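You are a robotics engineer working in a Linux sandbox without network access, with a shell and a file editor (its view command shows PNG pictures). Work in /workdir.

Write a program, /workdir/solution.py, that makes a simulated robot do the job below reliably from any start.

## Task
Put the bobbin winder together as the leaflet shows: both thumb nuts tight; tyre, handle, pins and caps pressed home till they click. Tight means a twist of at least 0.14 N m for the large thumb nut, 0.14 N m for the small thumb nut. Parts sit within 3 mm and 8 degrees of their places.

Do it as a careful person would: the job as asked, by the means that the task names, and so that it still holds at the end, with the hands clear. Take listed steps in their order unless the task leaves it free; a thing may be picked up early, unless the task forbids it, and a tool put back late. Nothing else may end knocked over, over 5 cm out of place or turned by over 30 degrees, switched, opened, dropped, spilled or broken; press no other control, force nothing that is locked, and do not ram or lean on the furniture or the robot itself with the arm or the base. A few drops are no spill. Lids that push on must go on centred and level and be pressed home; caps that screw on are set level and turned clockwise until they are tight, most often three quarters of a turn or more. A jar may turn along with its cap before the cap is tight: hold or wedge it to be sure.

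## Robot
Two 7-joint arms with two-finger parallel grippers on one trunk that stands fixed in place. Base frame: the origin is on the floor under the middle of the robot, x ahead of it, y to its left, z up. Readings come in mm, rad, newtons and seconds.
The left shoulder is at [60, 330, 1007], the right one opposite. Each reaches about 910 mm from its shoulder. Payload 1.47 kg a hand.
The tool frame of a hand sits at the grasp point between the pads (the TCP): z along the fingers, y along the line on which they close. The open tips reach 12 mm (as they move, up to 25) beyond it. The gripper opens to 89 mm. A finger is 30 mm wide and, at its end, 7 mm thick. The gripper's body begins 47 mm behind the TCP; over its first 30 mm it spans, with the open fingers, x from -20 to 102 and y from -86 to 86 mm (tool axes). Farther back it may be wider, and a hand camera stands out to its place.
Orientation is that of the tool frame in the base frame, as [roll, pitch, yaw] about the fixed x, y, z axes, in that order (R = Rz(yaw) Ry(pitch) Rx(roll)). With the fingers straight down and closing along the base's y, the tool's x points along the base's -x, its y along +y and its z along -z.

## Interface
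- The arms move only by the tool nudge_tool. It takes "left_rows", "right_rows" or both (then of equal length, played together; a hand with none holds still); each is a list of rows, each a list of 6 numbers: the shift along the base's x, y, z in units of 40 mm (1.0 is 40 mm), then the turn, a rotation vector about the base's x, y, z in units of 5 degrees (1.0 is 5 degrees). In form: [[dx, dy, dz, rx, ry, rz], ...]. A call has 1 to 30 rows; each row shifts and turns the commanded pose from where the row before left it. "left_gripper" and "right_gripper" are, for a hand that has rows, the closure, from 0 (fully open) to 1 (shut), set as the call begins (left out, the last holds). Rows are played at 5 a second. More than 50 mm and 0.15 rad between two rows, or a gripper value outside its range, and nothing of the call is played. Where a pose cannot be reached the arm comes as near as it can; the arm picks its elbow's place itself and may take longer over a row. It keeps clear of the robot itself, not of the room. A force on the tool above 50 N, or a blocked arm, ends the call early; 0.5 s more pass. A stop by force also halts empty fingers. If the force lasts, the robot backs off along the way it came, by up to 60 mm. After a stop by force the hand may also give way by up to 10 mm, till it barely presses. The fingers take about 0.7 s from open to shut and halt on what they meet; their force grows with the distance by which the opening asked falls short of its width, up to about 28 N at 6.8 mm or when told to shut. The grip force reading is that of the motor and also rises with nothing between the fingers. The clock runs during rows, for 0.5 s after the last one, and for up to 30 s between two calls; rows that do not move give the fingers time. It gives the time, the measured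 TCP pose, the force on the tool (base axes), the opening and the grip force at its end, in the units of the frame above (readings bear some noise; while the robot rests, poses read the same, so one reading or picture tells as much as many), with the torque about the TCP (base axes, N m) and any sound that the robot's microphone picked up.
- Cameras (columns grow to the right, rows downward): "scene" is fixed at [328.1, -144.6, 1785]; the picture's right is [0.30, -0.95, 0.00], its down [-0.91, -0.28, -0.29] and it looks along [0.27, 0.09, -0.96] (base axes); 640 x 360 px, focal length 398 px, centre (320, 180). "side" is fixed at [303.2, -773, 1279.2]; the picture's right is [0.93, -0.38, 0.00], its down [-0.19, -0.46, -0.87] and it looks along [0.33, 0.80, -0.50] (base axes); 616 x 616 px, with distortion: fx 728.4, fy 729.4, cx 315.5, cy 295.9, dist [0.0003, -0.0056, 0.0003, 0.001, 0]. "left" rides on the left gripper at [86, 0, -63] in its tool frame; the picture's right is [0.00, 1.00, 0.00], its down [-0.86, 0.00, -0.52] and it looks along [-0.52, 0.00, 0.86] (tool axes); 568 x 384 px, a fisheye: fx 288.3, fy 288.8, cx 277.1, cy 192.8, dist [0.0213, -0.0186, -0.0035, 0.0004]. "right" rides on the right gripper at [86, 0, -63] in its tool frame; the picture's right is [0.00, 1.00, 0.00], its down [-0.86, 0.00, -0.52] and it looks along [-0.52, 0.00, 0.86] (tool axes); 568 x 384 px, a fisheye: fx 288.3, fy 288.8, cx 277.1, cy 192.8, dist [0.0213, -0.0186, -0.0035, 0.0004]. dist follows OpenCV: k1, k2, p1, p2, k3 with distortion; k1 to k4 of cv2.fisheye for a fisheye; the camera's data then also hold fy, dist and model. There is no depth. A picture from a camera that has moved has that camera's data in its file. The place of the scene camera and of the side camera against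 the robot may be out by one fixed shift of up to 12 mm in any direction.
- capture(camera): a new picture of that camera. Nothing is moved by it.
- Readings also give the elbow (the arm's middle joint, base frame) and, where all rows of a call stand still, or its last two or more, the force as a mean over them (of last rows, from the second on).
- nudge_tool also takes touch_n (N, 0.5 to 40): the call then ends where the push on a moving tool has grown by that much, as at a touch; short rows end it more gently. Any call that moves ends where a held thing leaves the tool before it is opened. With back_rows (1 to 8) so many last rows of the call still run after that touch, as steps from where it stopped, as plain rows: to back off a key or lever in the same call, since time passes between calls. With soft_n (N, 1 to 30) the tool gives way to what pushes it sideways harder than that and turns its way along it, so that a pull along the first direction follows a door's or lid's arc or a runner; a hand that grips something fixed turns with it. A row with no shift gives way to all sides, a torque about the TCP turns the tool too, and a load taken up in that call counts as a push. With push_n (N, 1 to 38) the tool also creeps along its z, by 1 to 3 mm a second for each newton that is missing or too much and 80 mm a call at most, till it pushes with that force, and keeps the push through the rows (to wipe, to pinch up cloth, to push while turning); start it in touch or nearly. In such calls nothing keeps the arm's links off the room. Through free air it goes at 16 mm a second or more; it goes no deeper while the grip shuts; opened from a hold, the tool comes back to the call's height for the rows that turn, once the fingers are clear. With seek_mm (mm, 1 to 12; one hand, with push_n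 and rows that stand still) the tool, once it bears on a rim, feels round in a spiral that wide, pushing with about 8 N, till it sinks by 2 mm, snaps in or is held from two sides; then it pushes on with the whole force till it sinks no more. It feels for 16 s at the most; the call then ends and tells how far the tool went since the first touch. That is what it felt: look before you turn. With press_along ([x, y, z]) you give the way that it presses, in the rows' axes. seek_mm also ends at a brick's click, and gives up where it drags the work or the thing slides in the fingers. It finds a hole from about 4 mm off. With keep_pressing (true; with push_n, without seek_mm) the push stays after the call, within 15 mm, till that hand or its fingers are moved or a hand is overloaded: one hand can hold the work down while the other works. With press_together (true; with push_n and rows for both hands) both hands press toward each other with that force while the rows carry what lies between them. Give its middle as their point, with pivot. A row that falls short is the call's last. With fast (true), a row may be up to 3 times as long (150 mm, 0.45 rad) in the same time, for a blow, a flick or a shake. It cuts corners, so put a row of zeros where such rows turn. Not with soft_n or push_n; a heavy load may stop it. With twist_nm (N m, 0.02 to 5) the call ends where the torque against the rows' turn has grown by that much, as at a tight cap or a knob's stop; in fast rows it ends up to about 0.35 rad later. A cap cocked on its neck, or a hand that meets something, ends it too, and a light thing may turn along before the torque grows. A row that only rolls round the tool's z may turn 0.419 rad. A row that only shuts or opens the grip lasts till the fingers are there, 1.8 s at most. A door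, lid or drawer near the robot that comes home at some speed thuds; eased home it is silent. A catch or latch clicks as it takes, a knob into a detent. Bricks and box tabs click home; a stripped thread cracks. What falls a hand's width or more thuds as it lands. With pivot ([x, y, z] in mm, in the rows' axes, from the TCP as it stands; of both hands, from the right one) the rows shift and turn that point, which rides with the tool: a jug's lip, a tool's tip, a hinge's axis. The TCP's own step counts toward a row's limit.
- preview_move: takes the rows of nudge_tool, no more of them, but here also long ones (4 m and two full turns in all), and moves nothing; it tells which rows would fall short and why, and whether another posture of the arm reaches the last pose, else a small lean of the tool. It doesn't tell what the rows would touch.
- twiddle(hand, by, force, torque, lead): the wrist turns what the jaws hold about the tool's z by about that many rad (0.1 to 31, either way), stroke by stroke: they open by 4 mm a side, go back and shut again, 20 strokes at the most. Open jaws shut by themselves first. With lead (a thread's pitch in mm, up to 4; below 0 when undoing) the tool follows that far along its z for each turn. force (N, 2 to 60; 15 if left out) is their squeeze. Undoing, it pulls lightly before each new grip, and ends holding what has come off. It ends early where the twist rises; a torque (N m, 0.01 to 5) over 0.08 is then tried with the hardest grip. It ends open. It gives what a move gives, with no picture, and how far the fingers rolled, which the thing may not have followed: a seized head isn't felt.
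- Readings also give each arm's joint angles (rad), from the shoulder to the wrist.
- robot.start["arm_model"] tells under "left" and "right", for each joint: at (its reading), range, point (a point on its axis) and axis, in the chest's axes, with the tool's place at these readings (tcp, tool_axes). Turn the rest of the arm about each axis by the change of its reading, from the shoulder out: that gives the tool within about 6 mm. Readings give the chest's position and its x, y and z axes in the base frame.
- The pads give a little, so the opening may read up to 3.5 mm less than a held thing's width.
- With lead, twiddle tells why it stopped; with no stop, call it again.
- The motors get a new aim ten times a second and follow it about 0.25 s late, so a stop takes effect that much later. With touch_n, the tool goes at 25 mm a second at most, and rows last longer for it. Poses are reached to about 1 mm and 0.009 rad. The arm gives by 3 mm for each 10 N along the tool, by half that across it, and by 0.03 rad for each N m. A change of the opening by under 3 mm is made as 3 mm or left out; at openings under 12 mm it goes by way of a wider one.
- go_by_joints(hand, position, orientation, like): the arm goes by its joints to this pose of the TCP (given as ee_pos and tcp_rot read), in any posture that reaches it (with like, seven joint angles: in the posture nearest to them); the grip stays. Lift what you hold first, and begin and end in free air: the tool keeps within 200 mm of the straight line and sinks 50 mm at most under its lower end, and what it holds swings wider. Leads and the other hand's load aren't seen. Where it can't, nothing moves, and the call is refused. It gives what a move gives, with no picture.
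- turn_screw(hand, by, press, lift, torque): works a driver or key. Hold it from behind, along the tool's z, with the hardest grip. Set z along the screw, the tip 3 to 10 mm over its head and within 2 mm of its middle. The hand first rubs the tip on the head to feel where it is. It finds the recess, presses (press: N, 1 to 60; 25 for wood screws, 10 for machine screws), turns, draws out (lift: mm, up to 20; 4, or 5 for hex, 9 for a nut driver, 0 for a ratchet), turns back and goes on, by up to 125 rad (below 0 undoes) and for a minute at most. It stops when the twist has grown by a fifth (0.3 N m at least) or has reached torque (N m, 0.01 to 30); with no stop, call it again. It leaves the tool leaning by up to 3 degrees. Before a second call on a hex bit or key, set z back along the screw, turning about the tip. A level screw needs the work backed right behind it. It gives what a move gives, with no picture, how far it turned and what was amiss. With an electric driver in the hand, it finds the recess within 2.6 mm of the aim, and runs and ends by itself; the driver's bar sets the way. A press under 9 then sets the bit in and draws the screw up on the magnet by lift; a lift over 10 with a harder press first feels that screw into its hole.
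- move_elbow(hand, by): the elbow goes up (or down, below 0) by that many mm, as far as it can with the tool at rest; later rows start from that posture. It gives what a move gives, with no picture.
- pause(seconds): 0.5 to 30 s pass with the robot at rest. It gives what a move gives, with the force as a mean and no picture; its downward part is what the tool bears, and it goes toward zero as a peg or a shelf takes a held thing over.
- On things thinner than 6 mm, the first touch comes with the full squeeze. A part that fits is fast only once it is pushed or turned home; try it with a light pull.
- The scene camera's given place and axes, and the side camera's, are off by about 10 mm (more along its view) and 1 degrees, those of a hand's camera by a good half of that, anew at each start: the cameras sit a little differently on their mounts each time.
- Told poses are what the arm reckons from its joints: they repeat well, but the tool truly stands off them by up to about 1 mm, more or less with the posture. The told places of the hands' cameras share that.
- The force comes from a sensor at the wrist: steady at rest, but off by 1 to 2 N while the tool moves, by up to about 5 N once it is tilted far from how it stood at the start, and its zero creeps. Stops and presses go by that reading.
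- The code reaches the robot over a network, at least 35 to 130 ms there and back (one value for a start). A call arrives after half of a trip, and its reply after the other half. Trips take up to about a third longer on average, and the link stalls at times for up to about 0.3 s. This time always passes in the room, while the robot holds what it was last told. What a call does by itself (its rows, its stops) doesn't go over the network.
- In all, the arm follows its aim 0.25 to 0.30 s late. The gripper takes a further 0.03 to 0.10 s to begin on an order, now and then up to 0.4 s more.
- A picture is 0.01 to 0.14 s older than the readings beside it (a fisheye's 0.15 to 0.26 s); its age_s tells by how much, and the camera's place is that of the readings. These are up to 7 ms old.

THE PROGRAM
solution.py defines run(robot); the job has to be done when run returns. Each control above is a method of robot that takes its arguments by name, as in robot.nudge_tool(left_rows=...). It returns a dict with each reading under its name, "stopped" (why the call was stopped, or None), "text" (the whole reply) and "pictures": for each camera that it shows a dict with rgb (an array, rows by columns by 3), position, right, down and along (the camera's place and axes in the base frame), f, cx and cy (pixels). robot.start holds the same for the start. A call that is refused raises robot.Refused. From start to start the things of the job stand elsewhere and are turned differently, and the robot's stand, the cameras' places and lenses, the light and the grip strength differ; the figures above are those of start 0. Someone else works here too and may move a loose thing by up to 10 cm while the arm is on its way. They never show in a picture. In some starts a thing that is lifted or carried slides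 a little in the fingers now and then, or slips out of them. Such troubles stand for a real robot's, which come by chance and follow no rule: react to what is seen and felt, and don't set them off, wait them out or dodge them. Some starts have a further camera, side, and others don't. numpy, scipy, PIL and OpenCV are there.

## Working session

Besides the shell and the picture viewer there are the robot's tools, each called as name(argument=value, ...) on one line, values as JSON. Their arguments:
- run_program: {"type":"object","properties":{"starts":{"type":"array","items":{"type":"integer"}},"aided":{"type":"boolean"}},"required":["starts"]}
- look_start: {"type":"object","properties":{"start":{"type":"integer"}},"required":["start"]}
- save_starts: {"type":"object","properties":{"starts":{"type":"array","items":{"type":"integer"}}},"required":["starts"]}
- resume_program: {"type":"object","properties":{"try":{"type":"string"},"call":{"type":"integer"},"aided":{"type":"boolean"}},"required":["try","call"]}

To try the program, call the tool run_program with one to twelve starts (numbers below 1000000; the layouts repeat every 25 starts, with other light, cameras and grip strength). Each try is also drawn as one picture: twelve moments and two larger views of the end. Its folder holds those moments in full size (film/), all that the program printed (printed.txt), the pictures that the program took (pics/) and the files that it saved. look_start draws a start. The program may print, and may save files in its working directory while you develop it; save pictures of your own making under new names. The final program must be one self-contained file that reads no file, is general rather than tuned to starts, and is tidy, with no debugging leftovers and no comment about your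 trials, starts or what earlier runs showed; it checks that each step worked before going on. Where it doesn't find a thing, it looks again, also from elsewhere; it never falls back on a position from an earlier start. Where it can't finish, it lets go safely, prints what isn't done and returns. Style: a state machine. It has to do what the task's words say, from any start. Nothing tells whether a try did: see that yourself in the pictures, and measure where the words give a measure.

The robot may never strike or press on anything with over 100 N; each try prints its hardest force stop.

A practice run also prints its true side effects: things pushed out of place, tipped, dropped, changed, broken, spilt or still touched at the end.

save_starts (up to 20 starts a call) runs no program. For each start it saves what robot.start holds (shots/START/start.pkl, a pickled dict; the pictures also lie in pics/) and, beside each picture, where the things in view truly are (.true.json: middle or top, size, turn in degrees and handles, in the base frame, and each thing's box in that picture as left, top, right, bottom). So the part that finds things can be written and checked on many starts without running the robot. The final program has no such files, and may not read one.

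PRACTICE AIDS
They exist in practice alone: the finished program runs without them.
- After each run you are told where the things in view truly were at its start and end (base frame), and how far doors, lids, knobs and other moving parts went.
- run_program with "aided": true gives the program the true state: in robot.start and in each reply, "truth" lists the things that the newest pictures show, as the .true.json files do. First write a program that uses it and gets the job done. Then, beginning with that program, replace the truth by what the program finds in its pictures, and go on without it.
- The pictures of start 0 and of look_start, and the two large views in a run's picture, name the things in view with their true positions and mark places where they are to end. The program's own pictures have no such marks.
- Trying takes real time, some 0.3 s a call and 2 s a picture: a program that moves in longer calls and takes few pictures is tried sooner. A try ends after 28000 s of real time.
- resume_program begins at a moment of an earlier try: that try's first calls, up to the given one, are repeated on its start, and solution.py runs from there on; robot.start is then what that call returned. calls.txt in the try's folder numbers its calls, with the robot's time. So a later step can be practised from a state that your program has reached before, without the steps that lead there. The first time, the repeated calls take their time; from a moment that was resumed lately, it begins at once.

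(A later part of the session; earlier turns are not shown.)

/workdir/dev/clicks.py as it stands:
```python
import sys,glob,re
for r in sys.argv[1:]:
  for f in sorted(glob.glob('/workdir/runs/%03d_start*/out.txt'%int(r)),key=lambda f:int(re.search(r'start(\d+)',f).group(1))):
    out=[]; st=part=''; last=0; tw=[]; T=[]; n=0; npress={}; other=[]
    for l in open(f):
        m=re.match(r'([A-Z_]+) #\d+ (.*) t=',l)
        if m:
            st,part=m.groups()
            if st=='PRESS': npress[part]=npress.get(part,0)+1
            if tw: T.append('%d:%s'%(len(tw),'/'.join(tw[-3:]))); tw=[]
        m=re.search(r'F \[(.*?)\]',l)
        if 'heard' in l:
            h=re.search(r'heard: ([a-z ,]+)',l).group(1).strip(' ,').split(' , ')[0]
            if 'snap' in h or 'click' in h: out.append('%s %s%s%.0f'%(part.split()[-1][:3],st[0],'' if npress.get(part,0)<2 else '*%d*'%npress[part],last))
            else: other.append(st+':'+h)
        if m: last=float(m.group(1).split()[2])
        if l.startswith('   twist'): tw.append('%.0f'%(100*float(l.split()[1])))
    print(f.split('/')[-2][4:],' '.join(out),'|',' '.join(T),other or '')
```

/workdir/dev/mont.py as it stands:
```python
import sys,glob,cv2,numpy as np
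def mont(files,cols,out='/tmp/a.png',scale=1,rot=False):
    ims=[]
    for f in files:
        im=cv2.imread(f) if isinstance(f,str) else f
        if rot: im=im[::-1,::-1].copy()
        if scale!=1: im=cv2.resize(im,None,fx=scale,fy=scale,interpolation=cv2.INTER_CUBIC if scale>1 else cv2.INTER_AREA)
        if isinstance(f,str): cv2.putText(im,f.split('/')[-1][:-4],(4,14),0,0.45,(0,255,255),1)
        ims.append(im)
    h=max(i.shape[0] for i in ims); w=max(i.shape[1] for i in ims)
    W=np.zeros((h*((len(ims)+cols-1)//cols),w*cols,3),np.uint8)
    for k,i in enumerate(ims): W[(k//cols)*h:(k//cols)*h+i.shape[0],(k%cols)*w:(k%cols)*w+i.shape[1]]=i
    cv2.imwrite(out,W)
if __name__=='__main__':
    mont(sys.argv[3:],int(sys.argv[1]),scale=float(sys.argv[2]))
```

run_program(starts=[37,38,39,40,41,42,43,44,45,46,47,48])

```text
start 37: the program ran to its end; ended at 1898 s after 1313 calls; force stops 0; side effects: none; picture: runs/052_start37/film.png
truly, at the start (base frame, mm): brass spacer middle [612.0, -349.0, 745.0], turned 123.0 degrees; brass spacer middle [522.0, -122.0, 745.0], turned -19.0 degrees; bobbin spindle middle [530.0, 31.0, 761.0], turned 166.0 degrees; brass bobbin middle [534.0, -249.0, 746.0], turned -135.0 degrees; drive wheel middle [762.0, -235.0, 761.0], turned -90.0 degrees; tension disc middle [602.0, 280.0, 758.0], turned -90.0 degrees; tension disc middle [602.0, 340.0, 758.0], turned -90.0 degrees; tension spring middle [632.0, 99.0, 746.0], turned -52.0 degrees; felt pad middle [677.0, 295.0, 758.0], turned -90.0 degrees; cotton spool middle [772.0, 365.0, 769.0], turned -90.0 degrees; rubber tyre middle [671.0, -292.0, 752.0], turned 17.0 degrees; bobbin cap middle [672.0, -160.0, 755.0], turned -90.0 degrees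; large thumb nut middle [869.0, -210.0, 747.0], turned 53.0 degrees; crank handle middle [732.0, -56.0, 754.0], turned 136.0 degrees; small thumb nut middle [650.0, 539.0, 746.0], turned -40.0 degrees; spool pin middle [526.0, 284.0, 748.0], turned -164.0 degrees
truly, at the end (base frame, mm): brass spacer middle [737.0, 30.0, 761.0], turned 153.0 degrees; brass spacer middle [736.0, 91.0, 761.0], turned -4.0 degrees; bobbin spindle middle [736.0, 91.0, 787.0], turned 174.0 degrees; brass bobbin middle [736.0, 91.0, 793.0], turned -105.0 degrees; drive wheel middle [737.0, 31.0, 779.0], turned -90.0 degrees; tension disc middle [705.0, 148.0, 773.0], turned 172.0 degrees; tension disc middle [705.0, 148.0, 768.0], turned -74.0 degrees; tension spring middle [705.0, 147.0, 782.0], turned -60.0 degrees; felt pad middle [767.0, 183.0, 780.0], turned -105.0 degrees; cotton spool middle [766.0, 182.0, 803.0], turned -97.0 degrees; rubber tyre middle [736.0, 91.0, 773.0], turned 62.0 degrees; bobbin cap middle [736.0, 91.0, 808.0], turned -45.0 degrees; large thumb nut middle [737.0, 30.0, 798.0], turned 84.0 degrees; crank handle middle [737.0, -2.0, 796.0], turned 158.0 degrees; small thumb nut middle [704.0, 148.0, 794.0], turned -124.0 degrees; spool pin middle [766.0, 183.0, 795.0], turned 90.0 degrees

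start 38: the program ran to its end; ended at 2142 s after 1448 calls; force stops 1, the hardest at 55 N; side effects: none; picture: runs/052_start38/film.png
truly, at the start (base frame, mm): brass spacer middle [627.0, 17.0, 745.0], turned -110.0 degrees; brass spacer middle [515.0, -281.0, 745.0], turned -26.0 degrees; bobbin spindle middle [845.0, -25.0, 761.0], turned 12.0 degrees; brass bobbin middle [578.0, -401.0, 746.0], turned -142.0 degrees; drive wheel middle [686.0, -434.0, 753.0], turned 145.0 degrees; tension disc middle [602.0, 230.0, 758.0], turned -90.0 degrees; tension disc middle [602.0, 290.0, 758.0], turned -90.0 degrees; tension spring middle [637.0, 119.0, 746.0], turned 46.0 degrees; felt pad middle [677.0, 245.0, 758.0], turned -90.0 degrees; cotton spool middle [772.0, 315.0, 769.0], turned -90.0 degrees; rubber tyre middle [560.0, -197.0, 750.0], turned 70.0 degrees; bobbin cap middle [672.0, -210.0, 755.0], turned -90.0 degrees; large thumb nut middle [525.0, 34.0, 747.0], turned 109.0 degrees; crank handle middle [716.0, -178.0, 757.0], turned 28.0 degrees; small thumb nut middle [577.0, 118.0, 746.0], turned -32.0 degrees; spool pin middle [714.0, 484.0, 748.0], turned 35.0 degrees
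truly, at the end (base frame, mm): brass spacer middle [736.0, -20.0, 761.0], turned -119.0 degrees; brass spacer middle [737.0, 40.0, 761.0], turned 12.0 degrees; bobbin spindle middle [737.0, 40.0, 787.0], turned 6.0 degrees; brass bobbin middle [737.0, 40.0, 793.0], turned -173.0 degrees; drive wheel middle [736.0, -20.0, 779.0], turned -91.0 degrees; tension disc middle [705.0, 98.0, 773.0], turned 46.0 degrees; tension disc middle [705.0, 98.0, 768.0], turned -68.0 degrees; tension spring middle [705.0, 99.0, 782.0], turned -13.0 degrees; felt pad middle [767.0, 132.0, 780.0], turned -98.0 degrees; cotton spool middle [766.0, 132.0, 803.0], turned -105.0 degrees; rubber tyre middle [737.0, 40.0, 773.0], turned 118.0 degrees; bobbin cap middle [737.0, 40.0, 808.0], turned -175.0 degrees; large thumb nut middle [736.0, -20.0, 798.0], turned 101.0 degrees; crank handle middle [736.0, -53.0, 796.0], turned 163.0 degrees; small thumb nut middle [705.0, 98.0, 794.0], turned -105.0 degrees; spool pin middle [767.0, 132.0, 795.0], turned 89.0 degrees

start 39: the program ran to its end; ended at 2136 s after 1457 calls; force stops 0; side effects: none; picture: runs/052_start39/film.png
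truly, at the start (base frame, mm): brass spacer middle [908.0, -211.0, 745.0], turned -179.0 degrees; brass spacer middle [544.0, -145.0, 745.0], turned 66.0 degrees; bobbin spindle middle [632.0, 27.0, 761.0], turned 63.0 degrees; brass bobbin middle [734.0, -73.0, 754.0], turned 125.0 degrees; drive wheel middle [668.0, -333.0, 758.0], turned -152.0 degrees; tension disc middle [602.0, 280.0, 758.0], turned -90.0 degrees; tension disc middle [602.0, 340.0, 758.0], turned -90.0 degrees; tension spring middle [584.0, 169.0, 746.0], turned -78.0 degrees; felt pad middle [677.0, 295.0, 758.0], turned -90.0 degrees; cotton spool middle [772.0, 365.0, 769.0], turned -90.0 degrees; rubber tyre middle [800.0, -72.0, 752.0], turned 134.0 degrees; bobbin cap middle [672.0, -160.0, 755.0], turned -90.0 degrees; large thumb nut middle [535.0, -216.0, 747.0], turned 129.0 degrees; crank handle middle [613.0, -200.0, 757.0], turned 103.0 degrees; small thumb nut middle [633.0, 194.0, 746.0], turned 7.0 degrees; spool pin middle [778.0, 250.0, 751.0], turned -36.0 degrees
truly, at the end (base frame, mm): brass spacer middle [736.0, 91.0, 761.0], turned -169.0 degrees; brass spacer middle [737.0, 31.0, 761.0], turned 50.0 degrees; bobbin spindle middle [736.0, 91.0, 787.0], turned 58.0 degrees; brass bobbin middle [737.0, 91.0, 793.0], turned 133.0 degrees; drive wheel middle [736.0, 31.0, 779.0], turned -92.0 degrees; tension disc middle [705.0, 149.0, 773.0], turned -112.0 degrees; tension disc middle [704.0, 148.0, 768.0], turned -136.0 degrees; tension spring middle [705.0, 149.0, 782.0], turned 135.0 degrees; felt pad middle [766.0, 183.0, 780.0], turned -106.0 degrees; cotton spool middle [766.0, 183.0, 803.0], turned -121.0 degrees; rubber tyre middle [736.0, 91.0, 773.0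], turned 132.0 degrees; bobbin cap middle [736.0, 91.0, 808.0], turned -136.0 degrees; large thumb nut middle [737.0, 30.0, 798.0], turned 159.0 degrees; crank handle middle [735.0, -2.0, 796.0], turned -174.0 degrees; small thumb nut middle [704.0, 148.0, 794.0], turned -77.0 degrees; spool pin middle [766.0, 183.0, 795.0], turned -180.0 degrees

start 40: the program ran to its end; ended at 2095 s after 1378 calls; force stops 0; side effects: none; picture: runs/052_start40/film.png
truly, at the start (base frame, mm): brass spacer middle [530.0, 205.0, 745.0], turned 25.0 degrees; brass spacer middle [747.0, -253.0, 753.0], turned -6.0 degrees; bobbin spindle middle [572.0, 178.0, 761.0], turned 177.0 degrees; brass bobbin middle [643.0, -106.0, 754.0], turned -171.0 degrees; drive wheel middle [584.0, 12.0, 753.0], turned 85.0 degrees; tension disc middle [602.0, 280.0, 758.0], turned -90.0 degrees; tension disc middle [602.0, 340.0, 758.0], turned -90.0 degrees; tension spring middle [713.0, 249.0, 754.0], turned -43.0 degrees; felt pad middle [677.0, 295.0, 758.0], turned -90.0 degrees; cotton spool middle [772.0, 365.0, 769.0], turned -90.0 degrees; rubber tyre middle [791.0, -75.0, 752.0], turned -47.0 degrees; bobbin cap middle [669.0, -157.0, 755.0], turned -86.0 degrees; large thumb nut middle [807.0, -358.0, 747.0], turned 102.0 degrees; crank handle middle [614.0, 88.0, 748.0], turned 82.0 degrees; small thumb nut middle [713.0, 512.0, 746.0], turned -127.0 degrees; spool pin middle [787.0, 306.0, 756.0], turned 165.0 degrees
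truly, at the end (base frame, mm): brass spacer middle [737.0, 31.0, 761.0], turned 18.0 degrees; brass spacer middle [737.0, 91.0, 761.0], turned 2.0 degrees; bobbin spindle middle [736.0, 91.0, 787.0], turned 159.0 degrees; brass bobbin middle [737.0, 91.0, 793.0], turned 152.0 degrees; drive wheel middle [736.0, 31.0, 779.0], turned -89.0 degrees; tension disc middle [704.0, 149.0, 768.0], turned 158.0 degrees; tension disc middle [704.0, 148.0, 773.0], turned 71.0 degrees; tension spring middle [704.0, 148.0, 782.0], turned -55.0 degrees; felt pad middle [765.0, 183.0, 780.0], turned -105.0 degrees; cotton spool middle [766.0, 183.0, 803.0], turned -128.0 degrees; rubber tyre middle [736.0, 91.0, 773.0], turned -26.0 degrees; bobbin cap middle [736.0, 91.0, 808.0], turned 17.0 degrees; large thumb nut middle [737.0, 30.0, 798.0], turned 141.0 degrees; crank handle middle [737.0, -2.0, 796.0], turned -94.0 degrees; small thumb nut middle [704.0, 148.0, 794.0], turned 133.0 degrees; spool pin middle [766.0, 183.0, 795.0], turned 176.0 degrees

start 41: the program ran to its end; ended at 2050 s after 1341 calls; force stops 0; side effects: none; picture: runs/052_start41/film.png
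truly, at the start (base frame, mm): brass spacer middle [736.0, -351.0, 745.0], turned -5.0 degrees; brass spacer middle [522.0, -142.0, 745.0], turned -55.0 degrees; bobbin spindle middle [594.0, -226.0, 769.0], turned 75.0 degrees; brass bobbin middle [554.0, 52.0, 746.0], turned 32.0 degrees; drive wheel middle [898.0, -237.0, 753.0], turned -10.0 degrees; tension disc middle [602.0, 280.0, 758.0], turned -90.0 degrees; tension disc middle [602.0, 340.0, 758.0], turned -90.0 degrees; tension spring middle [526.0, 313.0, 746.0], turned 57.0 degrees; felt pad middle [677.0, 295.0, 758.0], turned -90.0 degrees; cotton spool middle [772.0, 365.0, 769.0], turned -90.0 degrees; rubber tyre middle [615.0, -26.0, 744.0], turned 131.0 degrees; bobbin cap middle [672.0, -160.0, 755.0], turned -90.0 degrees; large thumb nut middle [586.0, -275.0, 755.0], turned -70.0 degrees; crank handle middle [637.0, 76.0, 748.0], turned -85.0 degrees; small thumb nut middle [750.0, 251.0, 754.0], turned -110.0 degrees; spool pin middle [546.0, 459.0, 748.0], turned 172.0 degrees
truly, at the end (base frame, mm): brass spacer middle [737.0, 30.0, 761.0], turned 25.0 degrees; brass spacer middle [737.0, 91.0, 761.0], turned -18.0 degrees; bobbin spindle middle [737.0, 90.0, 787.0], turned 102.0 degrees; brass bobbin middle [737.0, 90.0, 793.0], turned 32.0 degrees; drive wheel middle [737.0, 31.0, 779.0], turned -89.0 degrees; tension disc middle [705.0, 148.0, 773.0], turned -100.0 degrees; tension disc middle [705.0, 148.0, 768.0], turned -136.0 degrees; tension spring middle [705.0, 147.0, 782.0], turned 57.0 degrees; felt pad middle [767.0, 183.0, 780.0], turned -100.0 degrees; cotton spool middle [767.0, 182.0, 803.0], turned -105.0 degrees; rubber tyre middle [737.0, 90.0, 773.0], turned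 175.0 degrees; bobbin cap middle [737.0, 90.0, 808.0], turned -82.0 degrees; large thumb nut middle [737.0, 30.0, 798.0], turned -42.0 degrees; crank handle middle [738.0, -2.0, 796.0], turned 156.0 degrees; small thumb nut middle [705.0, 148.0, 794.0], turned -174.0 degrees; spool pin middle [767.0, 182.0, 795.0], turned 150.0 degrees

start 42: the program ran to its end; ended at 2153 s after 1517 calls; force stops 0; side effects: none; picture: runs/052_start42/film.png
truly, at the start (base frame, mm): brass spacer middle [634.0, -131.0, 753.0], turned 158.0 degrees; brass spacer middle [854.0, -185.0, 745.0], turned 174.0 degrees; bobbin spindle middle [729.0, -279.0, 769.0], turned -18.0 degrees; brass bobbin middle [528.0, -175.0, 746.0], turned 131.0 degrees; drive wheel middle [702.0, -383.0, 758.0], turned -68.0 degrees; tension disc middle [602.0, 230.0, 758.0], turned -90.0 degrees; tension disc middle [602.0, 290.0, 758.0], turned -90.0 degrees; tension spring middle [528.0, 403.0, 746.0], turned 108.0 degrees; felt pad middle [677.0, 245.0, 758.0], turned -90.0 degrees; cotton spool middle [772.0, 315.0, 769.0], turned -90.0 degrees; rubber tyre middle [600.0, -349.0, 752.0], turned 147.0 degrees; bobbin cap middle [672.0, -210.0, 755.0], turned -90.0 degrees; large thumb nut middle [571.0, 13.0, 747.0], turned -91.0 degrees; crank handle middle [621.0, 85.0, 749.0], turned 129.0 degrees; small thumb nut middle [556.0, 373.0, 750.0], turned -89.0 degrees; spool pin middle [587.0, 447.0, 751.0], turned -59.0 degrees
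truly, at the end (base frame, mm): brass spacer middle [736.0, -19.0, 761.0], turned 165.0 degrees; brass spacer middle [737.0, 41.0, 761.0], turned -177.0 degrees; bobbin spindle middle [736.0, 41.0, 787.0], turned 6.0 degrees; brass bobbin middle [737.0, 41.0, 793.0], turned 161.0 degrees; drive wheel middle [736.0, -19.0, 779.0], turned -88.0 degrees; tension disc middle [705.0, 98.0, 768.0], turned -105.0 degrees; tension disc middle [705.0, 99.0, 773.0], turned 168.0 degrees; tension spring middle [705.0, 98.0, 782.0], turned 63.0 degrees; felt pad middle [767.0, 133.0, 780.0], turned -97.0 degrees; cotton spool middle [766.0, 133.0, 804.0], turned -113.0 degrees; rubber tyre middle [736.0, 41.0, 773.0], turned 58.0 degrees; bobbin cap middle [736.0, 41.0, 808.0], turned -43.0 degrees; large thumb nut middle [737.0, -20.0, 798.0], turned -146.0 degrees; crank handle middle [737.0, -52.0, 796.0], turned -179.0 degrees; small thumb nut middle [704.0, 98.0, 794.0], turned -143.0 degrees; spool pin middle [766.0, 133.0, 795.0], turned 60.0 degrees

start 43: the program ran to its end; ended at 2046 s after 1411 calls; force stops 0; side effects: none; picture: runs/052_start43/film.png
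truly, at the start (base frame, mm): brass spacer middle [638.0, 5.0, 745.0], turned -85.0 degrees; brass spacer middle [836.0, -40.0, 745.0], turned -99.0 degrees; bobbin spindle middle [536.0, -421.0, 761.0], turned 120.0 degrees; brass bobbin middle [586.0, -444.0, 746.0], turned 78.0 degrees; drive wheel middle [725.0, -385.0, 761.0], turned 51.0 degrees; tension disc middle [602.0, 180.0, 758.0], turned -90.0 degrees; tension disc middle [602.0, 240.0, 758.0], turned -90.0 degrees; tension spring middle [697.0, 448.0, 746.0], turned 6.0 degrees; felt pad middle [677.0, 195.0, 758.0], turned -90.0 degrees; cotton spool middle [772.0, 265.0, 769.0], turned -90.0 degrees; rubber tyre middle [514.0, -339.0, 744.0], turned 15.0 degrees; bobbin cap middle [672.0, -260.0, 755.0], turned -90.0 degrees; large thumb nut middle [534.0, -273.0, 747.0], turned -8.0 degrees; crank handle middle [556.0, -128.0, 748.0], turned 130.0 degrees; small thumb nut middle [586.0, -1.0, 746.0], turned -175.0 degrees; spool pin middle [532.0, 298.0, 748.0], turned 138.0 degrees
truly, at the end (base frame, mm): brass spacer middle [737.0, -10.0, 761.0], turned -48.0 degrees; brass spacer middle [736.0, -70.0, 761.0], turned -84.0 degrees; bobbin spindle middle [736.0, -9.0, 787.0], turned 160.0 degrees; brass bobbin middle [737.0, -9.0, 793.0], turned 123.0 degrees; drive wheel middle [736.0, -69.0, 779.0], turned -88.0 degrees; tension disc middle [705.0, 48.0, 773.0], turned -107.0 degrees; tension disc middle [705.0, 48.0, 768.0], turned -109.0 degrees; tension spring middle [705.0, 49.0, 782.0], turned -32.0 degrees; felt pad middle [766.0, 82.0, 780.0], turned -96.0 degrees; cotton spool middle [766.0, 83.0, 803.0], turned -112.0 degrees; rubber tyre middle [736.0, -9.0, 773.0], turned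 37.0 degrees; bobbin cap middle [736.0, -9.0, 808.0], turned -107.0 degrees; large thumb nut middle [736.0, -70.0, 798.0], turned 16.0 degrees; crank handle middle [738.0, -102.0, 796.0], turned -151.0 degrees; small thumb nut middle [705.0, 48.0, 794.0], turned -170.0 degrees; spool pin middle [767.0, 82.0, 795.0], turned 90.0 degrees

start 44: the program ran to its end; ended at 1935 s after 1384 calls; force stops 0; side effects: none; picture: runs/052_start44/film.png
truly, at the start (base frame, mm): brass spacer middle [635.0, 85.0, 745.0], turned -103.0 degrees; brass spacer middle [586.0, -53.0, 745.0], turned -169.0 degrees; bobbin spindle middle [590.0, 41.0, 761.0], turned 151.0 degrees; brass bobbin middle [621.0, -124.0, 746.0], turned -108.0 degrees; drive wheel middle [718.0, -392.0, 761.0], turned 43.0 degrees; tension disc middle [597.0, 187.0, 758.0], turned -91.0 degrees; tension disc middle [597.0, 247.0, 758.0], turned -91.0 degrees; tension spring middle [831.0, 78.0, 746.0], turned -21.0 degrees; felt pad middle [672.0, 201.0, 758.0], turned -91.0 degrees; cotton spool middle [768.0, 270.0, 769.0], turned -91.0 degrees; rubber tyre middle [618.0, -391.0, 752.0], turned 104.0 degrees; bobbin cap middle [672.0, -260.0, 755.0], turned -90.0 degrees; large thumb nut middle [537.0, -79.0, 747.0], turned -52.0 degrees; crank handle middle [586.0, -302.0, 757.0], turned 163.0 degrees; small thumb nut middle [520.0, 107.0, 746.0], turned -166.0 degrees; spool pin middle [689.0, 370.0, 756.0], turned -171.0 degrees
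truly, at the end (base frame, mm): brass spacer middle [737.0, -9.0, 761.0], turned -127.0 degrees; brass spacer middle [737.0, -70.0, 761.0], turned -169.0 degrees; bobbin spindle middle [737.0, -9.0, 787.0], turned 143.0 degrees; brass bobbin middle [737.0, -9.0, 793.0], turned -107.0 degrees; drive wheel middle [736.0, -69.0, 779.0], turned -93.0 degrees; tension disc middle [704.0, 48.0, 773.0], turned 32.0 degrees; tension disc middle [704.0, 48.0, 768.0], turned -121.0 degrees; tension spring middle [705.0, 48.0, 782.0], turned -26.0 degrees; felt pad middle [767.0, 82.0, 780.0], turned -97.0 degrees; cotton spool middle [766.0, 82.0, 803.0], turned -112.0 degrees; rubber tyre middle [737.0, -9.0, 773.0], turned 132.0 degrees; bobbin cap middle [737.0, -9.0, 808.0], turned 8.0 degrees; large thumb nut middle [736.0, -70.0, 798.0], turned -45.0 degrees; crank handle middle [735.0, -102.0, 796.0], turned -90.0 degrees; small thumb nut middle [704.0, 48.0, 794.0], turned -172.0 degrees; spool pin middle [766.0, 83.0, 795.0], turned 120.0 degrees

start 45: the program ran to its end; ended at 1886 s after 1295 calls; force stops 0; side effects: none; picture: runs/052_start45/film.png
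truly, at the start (base frame, mm): brass spacer middle [601.0, -75.0, 745.0], turned -67.0 degrees; brass spacer middle [633.0, 16.0, 745.0], turned -153.0 degrees; bobbin spindle middle [570.0, -459.0, 761.0], turned 60.0 degrees; brass bobbin middle [598.0, -411.0, 754.0], turned -105.0 degrees; drive wheel middle [768.0, -343.0, 761.0], turned -90.0 degrees; tension disc middle [602.0, 180.0, 758.0], turned -90.0 degrees; tension disc middle [602.0, 240.0, 758.0], turned -90.0 degrees; tension spring middle [536.0, -48.0, 746.0], turned -117.0 degrees; felt pad middle [677.0, 195.0, 758.0], turned -90.0 degrees; cotton spool middle [772.0, 265.0, 769.0], turned -90.0 degrees; rubber tyre middle [755.0, -511.0, 744.0], turned -116.0 degrees; bobbin cap middle [677.0, -269.0, 755.0], turned -90.0 degrees; large thumb nut middle [634.0, -312.0, 755.0], turned 123.0 degrees; crank handle middle [509.0, -330.0, 748.0], turned 169.0 degrees; small thumb nut middle [703.0, 151.0, 754.0], turned 129.0 degrees; spool pin middle [852.0, 240.0, 748.0], turned 148.0 degrees
truly, at the end (base frame, mm): brass spacer middle [737.0, -9.0, 761.0], turned -74.0 degrees; brass spacer middle [737.0, -70.0, 761.0], turned -152.0 degrees; bobbin spindle middle [737.0, -9.0, 787.0], turned 105.0 degrees; brass bobbin middle [737.0, -9.0, 793.0], turned -171.0 degrees; drive wheel middle [737.0, -69.0, 779.0], turned -90.0 degrees; tension disc middle [705.0, 48.0, 773.0], turned 30.0 degrees; tension disc middle [704.0, 48.0, 768.0], turned -112.0 degrees; tension spring middle [705.0, 48.0, 782.0], turned -125.0 degrees; felt pad middle [766.0, 82.0, 780.0], turned -97.0 degrees; cotton spool middle [767.0, 82.0, 803.0], turned -112.0 degrees; rubber tyre middle [737.0, -9.0, 773.0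], turned -80.0 degrees; bobbin cap middle [737.0, -9.0, 808.0], turned -162.0 degrees; large thumb nut middle [737.0, -70.0, 798.0], turned 158.0 degrees; crank handle middle [737.0, -102.0, 796.0], turned 90.0 degrees; small thumb nut middle [705.0, 48.0, 794.0], turned 4.0 degrees; spool pin middle [766.0, 82.0, 795.0], turned 90.0 degrees

start 46: the program ran to its end; ended at 1238 s after 925 calls; force stops 0; side effects: none; picture: runs/052_start46/film.png
truly, at the start (base frame, mm): brass spacer middle [648.0, -29.0, 745.0], turned 114.0 degrees; brass spacer middle [623.0, -108.0, 753.0], turned -75.0 degrees; bobbin spindle middle [565.0, -10.0, 761.0], turned -18.0 degrees; brass bobbin middle [807.0, -332.0, 746.0], turned -83.0 degrees; drive wheel middle [864.0, -201.0, 757.0], turned 140.0 degrees; tension disc middle [615.0, 265.0, 758.0], turned -83.0 degrees; tension disc middle [607.0, 325.0, 758.0], turned -83.0 degrees; tension spring middle [632.0, 16.0, 746.0], turned -143.0 degrees; felt pad middle [687.0, 290.0, 758.0], turned -83.0 degrees; cotton spool middle [772.0, 371.0, 769.0], turned -83.0 degrees; rubber tyre middle [721.0, -116.0, 752.0], turned 83.0 degrees; bobbin cap middle [672.0, -160.0, 755.0], turned -90.0 degrees; large thumb nut middle [630.0, -348.0, 747.0], turned 161.0 degrees; crank handle middle [523.0, 115.0, 748.0], turned 68.0 degrees; small thumb nut middle [607.0, 104.0, 746.0], turned -168.0 degrees; spool pin middle [707.0, 239.0, 751.0], turned -44.0 degrees
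truly, at the end (base frame, mm): brass spacer middle [737.0, 91.0, 761.0], turned 121.0 degrees; brass spacer middle [737.0, 30.0, 761.0], turned -56.0 degrees; bobbin spindle middle [737.0, 91.0, 787.0], turned -13.0 degrees; brass bobbin middle [807.0, -332.0, 746.0], turned -83.0 degrees; drive wheel middle [576.0, 172.0, 753.0], turned 178.0 degrees; tension disc middle [615.0, 265.0, 758.0], turned -83.0 degrees; tension disc middle [607.0, 325.0, 758.0], turned -83.0 degrees; tension spring middle [632.0, 16.0, 746.0], turned -143.0 degrees; felt pad middle [687.0, 290.0, 758.0], turned -83.0 degrees; cotton spool middle [772.0, 371.0, 769.0], turned -83.0 degrees; rubber tyre middle [737.0, 91.0, 773.0], turned 85.0 degrees; bobbin cap middle [672.0, -160.0, 755.0], turned -90.0 degrees; large thumb nut middle [630.0, -348.0, 747.0], turned 161.0 degrees; crank handle middle [523.0, 115.0, 748.0], turned 68.0 degrees; small thumb nut middle [607.0, 104.0, 746.0], turned -168.0 degrees; spool pin middle [707.0, 239.0, 751.0], turned -44.0 degrees

start 47: the program ran to its end; ended at 2329 s after 1539 calls; force stops 0; side effects: none; picture: runs/052_start47/film.png
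truly, at the start (base frame, mm): brass spacer middle [487.0, -329.0, 745.0], turned -117.0 degrees; brass spacer middle [587.0, -132.0, 745.0], turned 148.0 degrees; bobbin spindle middle [537.0, -139.0, 761.0], turned -155.0 degrees; brass bobbin middle [469.0, -475.0, 746.0], turned 156.0 degrees; drive wheel middle [678.0, -490.0, 757.0], turned 156.0 degrees; tension disc middle [552.0, 130.0, 758.0], turned -90.0 degrees; tension disc middle [552.0, 190.0, 758.0], turned -90.0 degrees; tension spring middle [574.0, -18.0, 746.0], turned 147.0 degrees; felt pad middle [627.0, 145.0, 758.0], turned -90.0 degrees; cotton spool middle [722.0, 215.0, 769.0], turned -90.0 degrees; rubber tyre middle [549.0, -490.0, 744.0], turned 175.0 degrees; bobbin cap middle [622.0, -310.0, 755.0], turned -90.0 degrees; large thumb nut middle [695.0, -207.0, 751.0], turned 163.0 degrees; crank handle middle [464.0, -268.0, 748.0], turned -155.0 degrees; small thumb nut middle [813.0, 225.0, 746.0], turned -12.0 degrees; spool pin middle [587.0, 373.0, 748.0], turned 173.0 degrees
truly, at the end (base frame, mm): brass spacer middle [687.0, -119.0, 761.0], turned 176.0 degrees; brass spacer middle [687.0, -60.0, 761.0], turned 103.0 degrees; bobbin spindle middle [687.0, -60.0, 787.0], turned -137.0 degrees; brass bobbin middle [687.0, -59.0, 793.0], turned 81.0 degrees; drive wheel middle [687.0, -119.0, 779.0], turned -87.0 degrees; tension disc middle [655.0, -2.0, 768.0], turned -105.0 degrees; tension disc middle [655.0, -2.0, 773.0], turned -75.0 degrees; tension spring middle [656.0, -2.0, 782.0], turned 161.0 degrees; felt pad middle [717.0, 32.0, 780.0], turned -97.0 degrees; cotton spool middle [717.0, 32.0, 803.0], turned -98.0 degrees; rubber tyre middle [687.0, -60.0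, 773.0], turned 111.0 degrees; bobbin cap middle [687.0, -60.0, 808.0], turned -173.0 degrees; large thumb nut middle [687.0, -120.0, 798.0], turned -77.0 degrees; crank handle middle [688.0, -152.0, 796.0], turned -96.0 degrees; small thumb nut middle [655.0, -2.0, 794.0], turned -40.0 degrees; spool pin middle [717.0, 32.0, 795.0], turned 120.0 degrees

start 48: the program ran to its end; ended at 2337 s after 1630 calls; force stops 0; side effects: none; picture: runs/052_start48/film.png
truly, at the start (base frame, mm): brass spacer middle [628.0, -376.0, 745.0], turned -75.0 degrees; brass spacer middle [594.0, -125.0, 753.0], turned 14.0 degrees; bobbin spindle middle [542.0, -239.0, 761.0], turned -40.0 degrees; brass bobbin middle [617.0, 128.0, 746.0], turned 165.0 degrees; drive wheel middle [646.0, -294.0, 761.0], turned 14.0 degrees; tension disc middle [602.0, 280.0, 758.0], turned -90.0 degrees; tension disc middle [602.0, 340.0, 758.0], turned -90.0 degrees; tension spring middle [534.0, 303.0, 746.0], turned -106.0 degrees; felt pad middle [677.0, 295.0, 758.0], turned -90.0 degrees; cotton spool middle [772.0, 365.0, 769.0], turned -90.0 degrees; rubber tyre middle [571.0, 50.0, 744.0], turned -159.0 degrees; bobbin cap middle [672.0, -160.0, 755.0], turned -90.0 degrees; large thumb nut middle [518.0, -41.0, 747.0], turned -104.0 degrees; crank handle middle [832.0, 231.0, 749.0], turned 119.0 degrees; small thumb nut middle [567.0, 204.0, 746.0], turned 165.0 degrees; spool pin middle [531.0, 426.0, 748.0], turned 151.0 degrees
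truly, at the end (base frame, mm): brass spacer middle [737.0, 91.0, 761.0], turned -53.0 degrees; brass spacer middle [737.0, 30.0, 761.0], turned 177.0 degrees; bobbin spindle middle [736.0, 91.0, 787.0], turned -18.0 degrees; brass bobbin middle [736.0, 91.0, 793.0], turned 169.0 degrees; drive wheel middle [737.0, 31.0, 779.0], turned -89.0 degrees; tension disc middle [705.0, 148.0, 773.0], turned 135.0 degrees; tension disc middle [704.0, 149.0, 768.0], turned 46.0 degrees; tension spring middle [705.0, 148.0, 782.0], turned -136.0 degrees; felt pad middle [766.0, 182.0, 780.0], turned -105.0 degrees; cotton spool middle [766.0, 183.0, 803.0], turned -129.0 degrees; rubber tyre middle [736.0, 91.0, 773.0], turned -143.0 degrees; bobbin cap middle [736.0, 91.0, 808.0], turned -105.0 degrees; large thumb nut middle [737.0, 30.0, 798.0], turned -91.0 degrees; crank handle middle [737.0, -2.0, 796.0], turned -66.0 degrees; small thumb nut middle [704.0, 148.0, 794.0], turned -119.0 degrees; spool pin middle [766.0, 182.0, 795.0], turned 120.0 degrees
```

```bash
cd /workdir; grep -E "Setback|Not done|put together|REFUSED|Traceback|passed its limit" runs/052_start*/out.txt | cut -c10-190 | sed 's/out.txt://' | uniq -c; python dev/clicks.py 52
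```

```text
      1 start37/The bobbin winder is put together.
      1 start38/    #1232 go_by_joints stopped (right hand): the force on the tool passed its limit at 55 N (the readings are from after the stop)
      1 start38/Setback in INSPECT: the right arm was stopped on its way: stopped (right hand): the force on the tool passed its limit at 55 N (the readings are from after the stop)
      1 start38/The bobbin winder is put together.
      1 start39/The bobbin winder is put together.
      1 start40/    REFUSED go_by_joints it found no way there; nothing moved
      1 start40/The bobbin winder is put together.
      1 start41/The bobbin winder is put together.
      1 start42/Setback in PICK: the large thumb nut is no longer there
      1 start42/The bobbin winder is put together.
      1 start43/Setback in PICK: the fingers did not get hold of the spacer
      1 start43/The bobbin winder is put together.
      1 start44/The bobbin winder is put together.
      1 start45/The bobbin winder is put together.
      1 start46/Not done: the drive wheel is not fitted; the large thumb nut is not fitted; the crank handle is not fitted; the tension disc is not fitted; the tension disc is not f
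      1 start47/Setback in VERIFY: the base was not seen where it had been
      1 start47/Setback in SET_DOWN: the drive wheel slipped out of the fingers
      1 start47/    REFUSED go_by_joints it found no way there; nothing moved
      1 start47/The bobbin winder is put together.
      1 start48/Setback in FIT: the spacer slipped out of the fingers
      1 start48/The bobbin winder is put together.
start37 tyr P26 han F8 pin F24 gui F19 cap F18 cap F15 | 3:-15/21/22 3:-7/19/22 
start38 tyr P21 han F18 pin F20 gui F15 cap P25 cap F18 | 9:19/19/23 6:17/21/22 
start39 tyr P29 han F7 pin F15 gui F12 cap F11 cap F15 | 6:19/20/22 4:15/18/23 
start40 tyr F19 han F17 pin F17 gui F18 cap P21 cap F23 | 3:-8/29/27 15:19/19/23 
start41 tyr P24 han F13 pin F13 gui F15 cap F16 cap F10 | 3:-20/27/27 8:17/20/21 
start42 tyr P21 han F10 pin F16 gui F14 cap P25 cap P21 | 3:-27/21/20 14:15/21/23 
start43 tyr F16 han F5 pin P6 gui F14 cap P22 cap F22 | 3:-12/20/20 5:19/19/21 
start44 tyr P27 han F18 pin F9 gui F17 cap F9 cap F9 | 5:18/18/23 4:20/18/22 
start45 tyr F17 han F6 pin P23 gui F17 cap P6 cap F13 | 3:-9/20/21 3:-15/21/22 
start46 tyr P24 |  
start47 tyr P29 han P16 pin F10 gui F14 cap F16 cap F20 | 3:-17/20/22 3:-7/21/25 
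start48 tyr F18 han F7 pin P8 gui F15 cap F18 cap F14 | 3:-20/28/26 19:-19/22/28 
```

```bash
cd /workdir && python dev/log.py 52:46 0 9999 0 | awk '/drive wheel/{f=1} f' | cut -c1-150 | head -60
```

```text
INSPECT #359 drive wheel t=474
 seen drive wheel [864.4 -201.8 756.1] moved [0.1 0.4 -0.3] tilt 5 hd -1 m 0.57 c 0.69 drive_wheel:126
 carry 4.6 grip 2.4 [r l30 to-0 y-1 top o38 c1.2] [r l35 to3 y0 top o38 c1.0]
 hover [0.12 0.19 0.13] 0.58 107
SET_DOWN #378 drive wheel t=501
 carried 28 lift 47 off 1.9 dq [-0.09 0.01 0.09 -0.01 -0.21 0.01 0.15] None
INSPECT #384 drive wheel t=516
 nothing at drive wheel [607. 171. 752.]
INSPECT #393 drive wheel t=528
SURVEY #393 drive wheel t=528
INSPECT #473 drive wheel t=610
SURVEY #473 drive wheel t=610
INSPECT #568 drive wheel t=737
SURVEY #568 drive wheel t=737
INSPECT #647 drive wheel t=845
SURVEY #647 drive wheel t=845
INSPECT #744 drive wheel t=972
SURVEY #744 drive wheel t=972
INSPECT #825 drive wheel t=1077
SURVEY #825 drive wheel t=1077
INSPECT #921 drive wheel t=1208
SURVEY #921 drive wheel t=1208
LEAVE #921 drive wheel t=1208
Not done: the drive wheel is not fitted; the large thumb nut is not fitted; the crank handle is not fitted; the tension disc is not fitted; the tensio
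END t=1238
```

```bash
cd /workdir && python dev/log.py 52:46 372 394 2 | cut -c1-150; ls runs/052_start46/v | awk -F. '$1>360 && $1<440' | tr '\n' ' '; cat dev/vs.py; python dev/vs.py 3 0.8 52:46 373 388 393
```

```text
 #375 tcp [126.9 -291.3 37.] F [-0.2 -0.1 -0.6] w 38.1 t6
 #376 tcp [127. -291.3 31.7] F [-0.3 0.1 -0.3] w 38.1 t4
 #377 tcp [127. -291.4 31.9] F [0.3 0.1 -0.1] w 30.1
SET_DOWN #378 drive wheel t=501
 carried 28 lift 47 off 1.9 dq [-0.09 0.01 0.09 -0.01 -0.21 0.01 0.15] None
 #381 foot [-130.7 81.4 -9.5] F [0.1 -0.1 -2.5] w 30.1 t4.5
 #382 foot [-131.1 81.9 -15.9] F [0. -0.7 -1.8] w 30.1 t2.5 TOUCH
INSPECT #384 drive wheel t=516
 nothing at drive wheel [607. 171. 752.]
INSPECT #393 drive wheel t=528
SURVEY #393 drive wheel t=528
0364.png 0368.png 0374.png 0389.png 0393.png 0397.png 0400.png 0403.png 0406.png 0409.png 0412.png 0415.png 0418.png 0421.png 0424.png 0427.png 0430.png 0433.png 0438.png import sys,glob,cv2,numpy as np; sys.path.insert(0,'/workdir/dev')
from mont import mont
# usage: vs.py COLS SCALE RUN:START n n n ...   (hand views nearest to these calls, turned upright)
ims=[]
for a in sys.argv[3:]:
    if ':' in a: r,k=a.split(':'); fs=sorted(glob.glob('/workdir/runs/%03d_start%s/v/*.png'%(int(r),k))); continue
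    f=min(fs,key=lambda s:abs(int(s[-8:-4])-int(a))); im=cv2.imread(f); s=float(sys.argv[2]); im=cv2.resize(im,None,fx=s,fy=s,interpolation=cv2.INTER_AREA)
    cv2.putText(im,k+' #'+f[-8:-4],(4,14),0,0.5,(0,255,255),1); ims.append(im)
mont(ims,int(sys.argv[1]))
```

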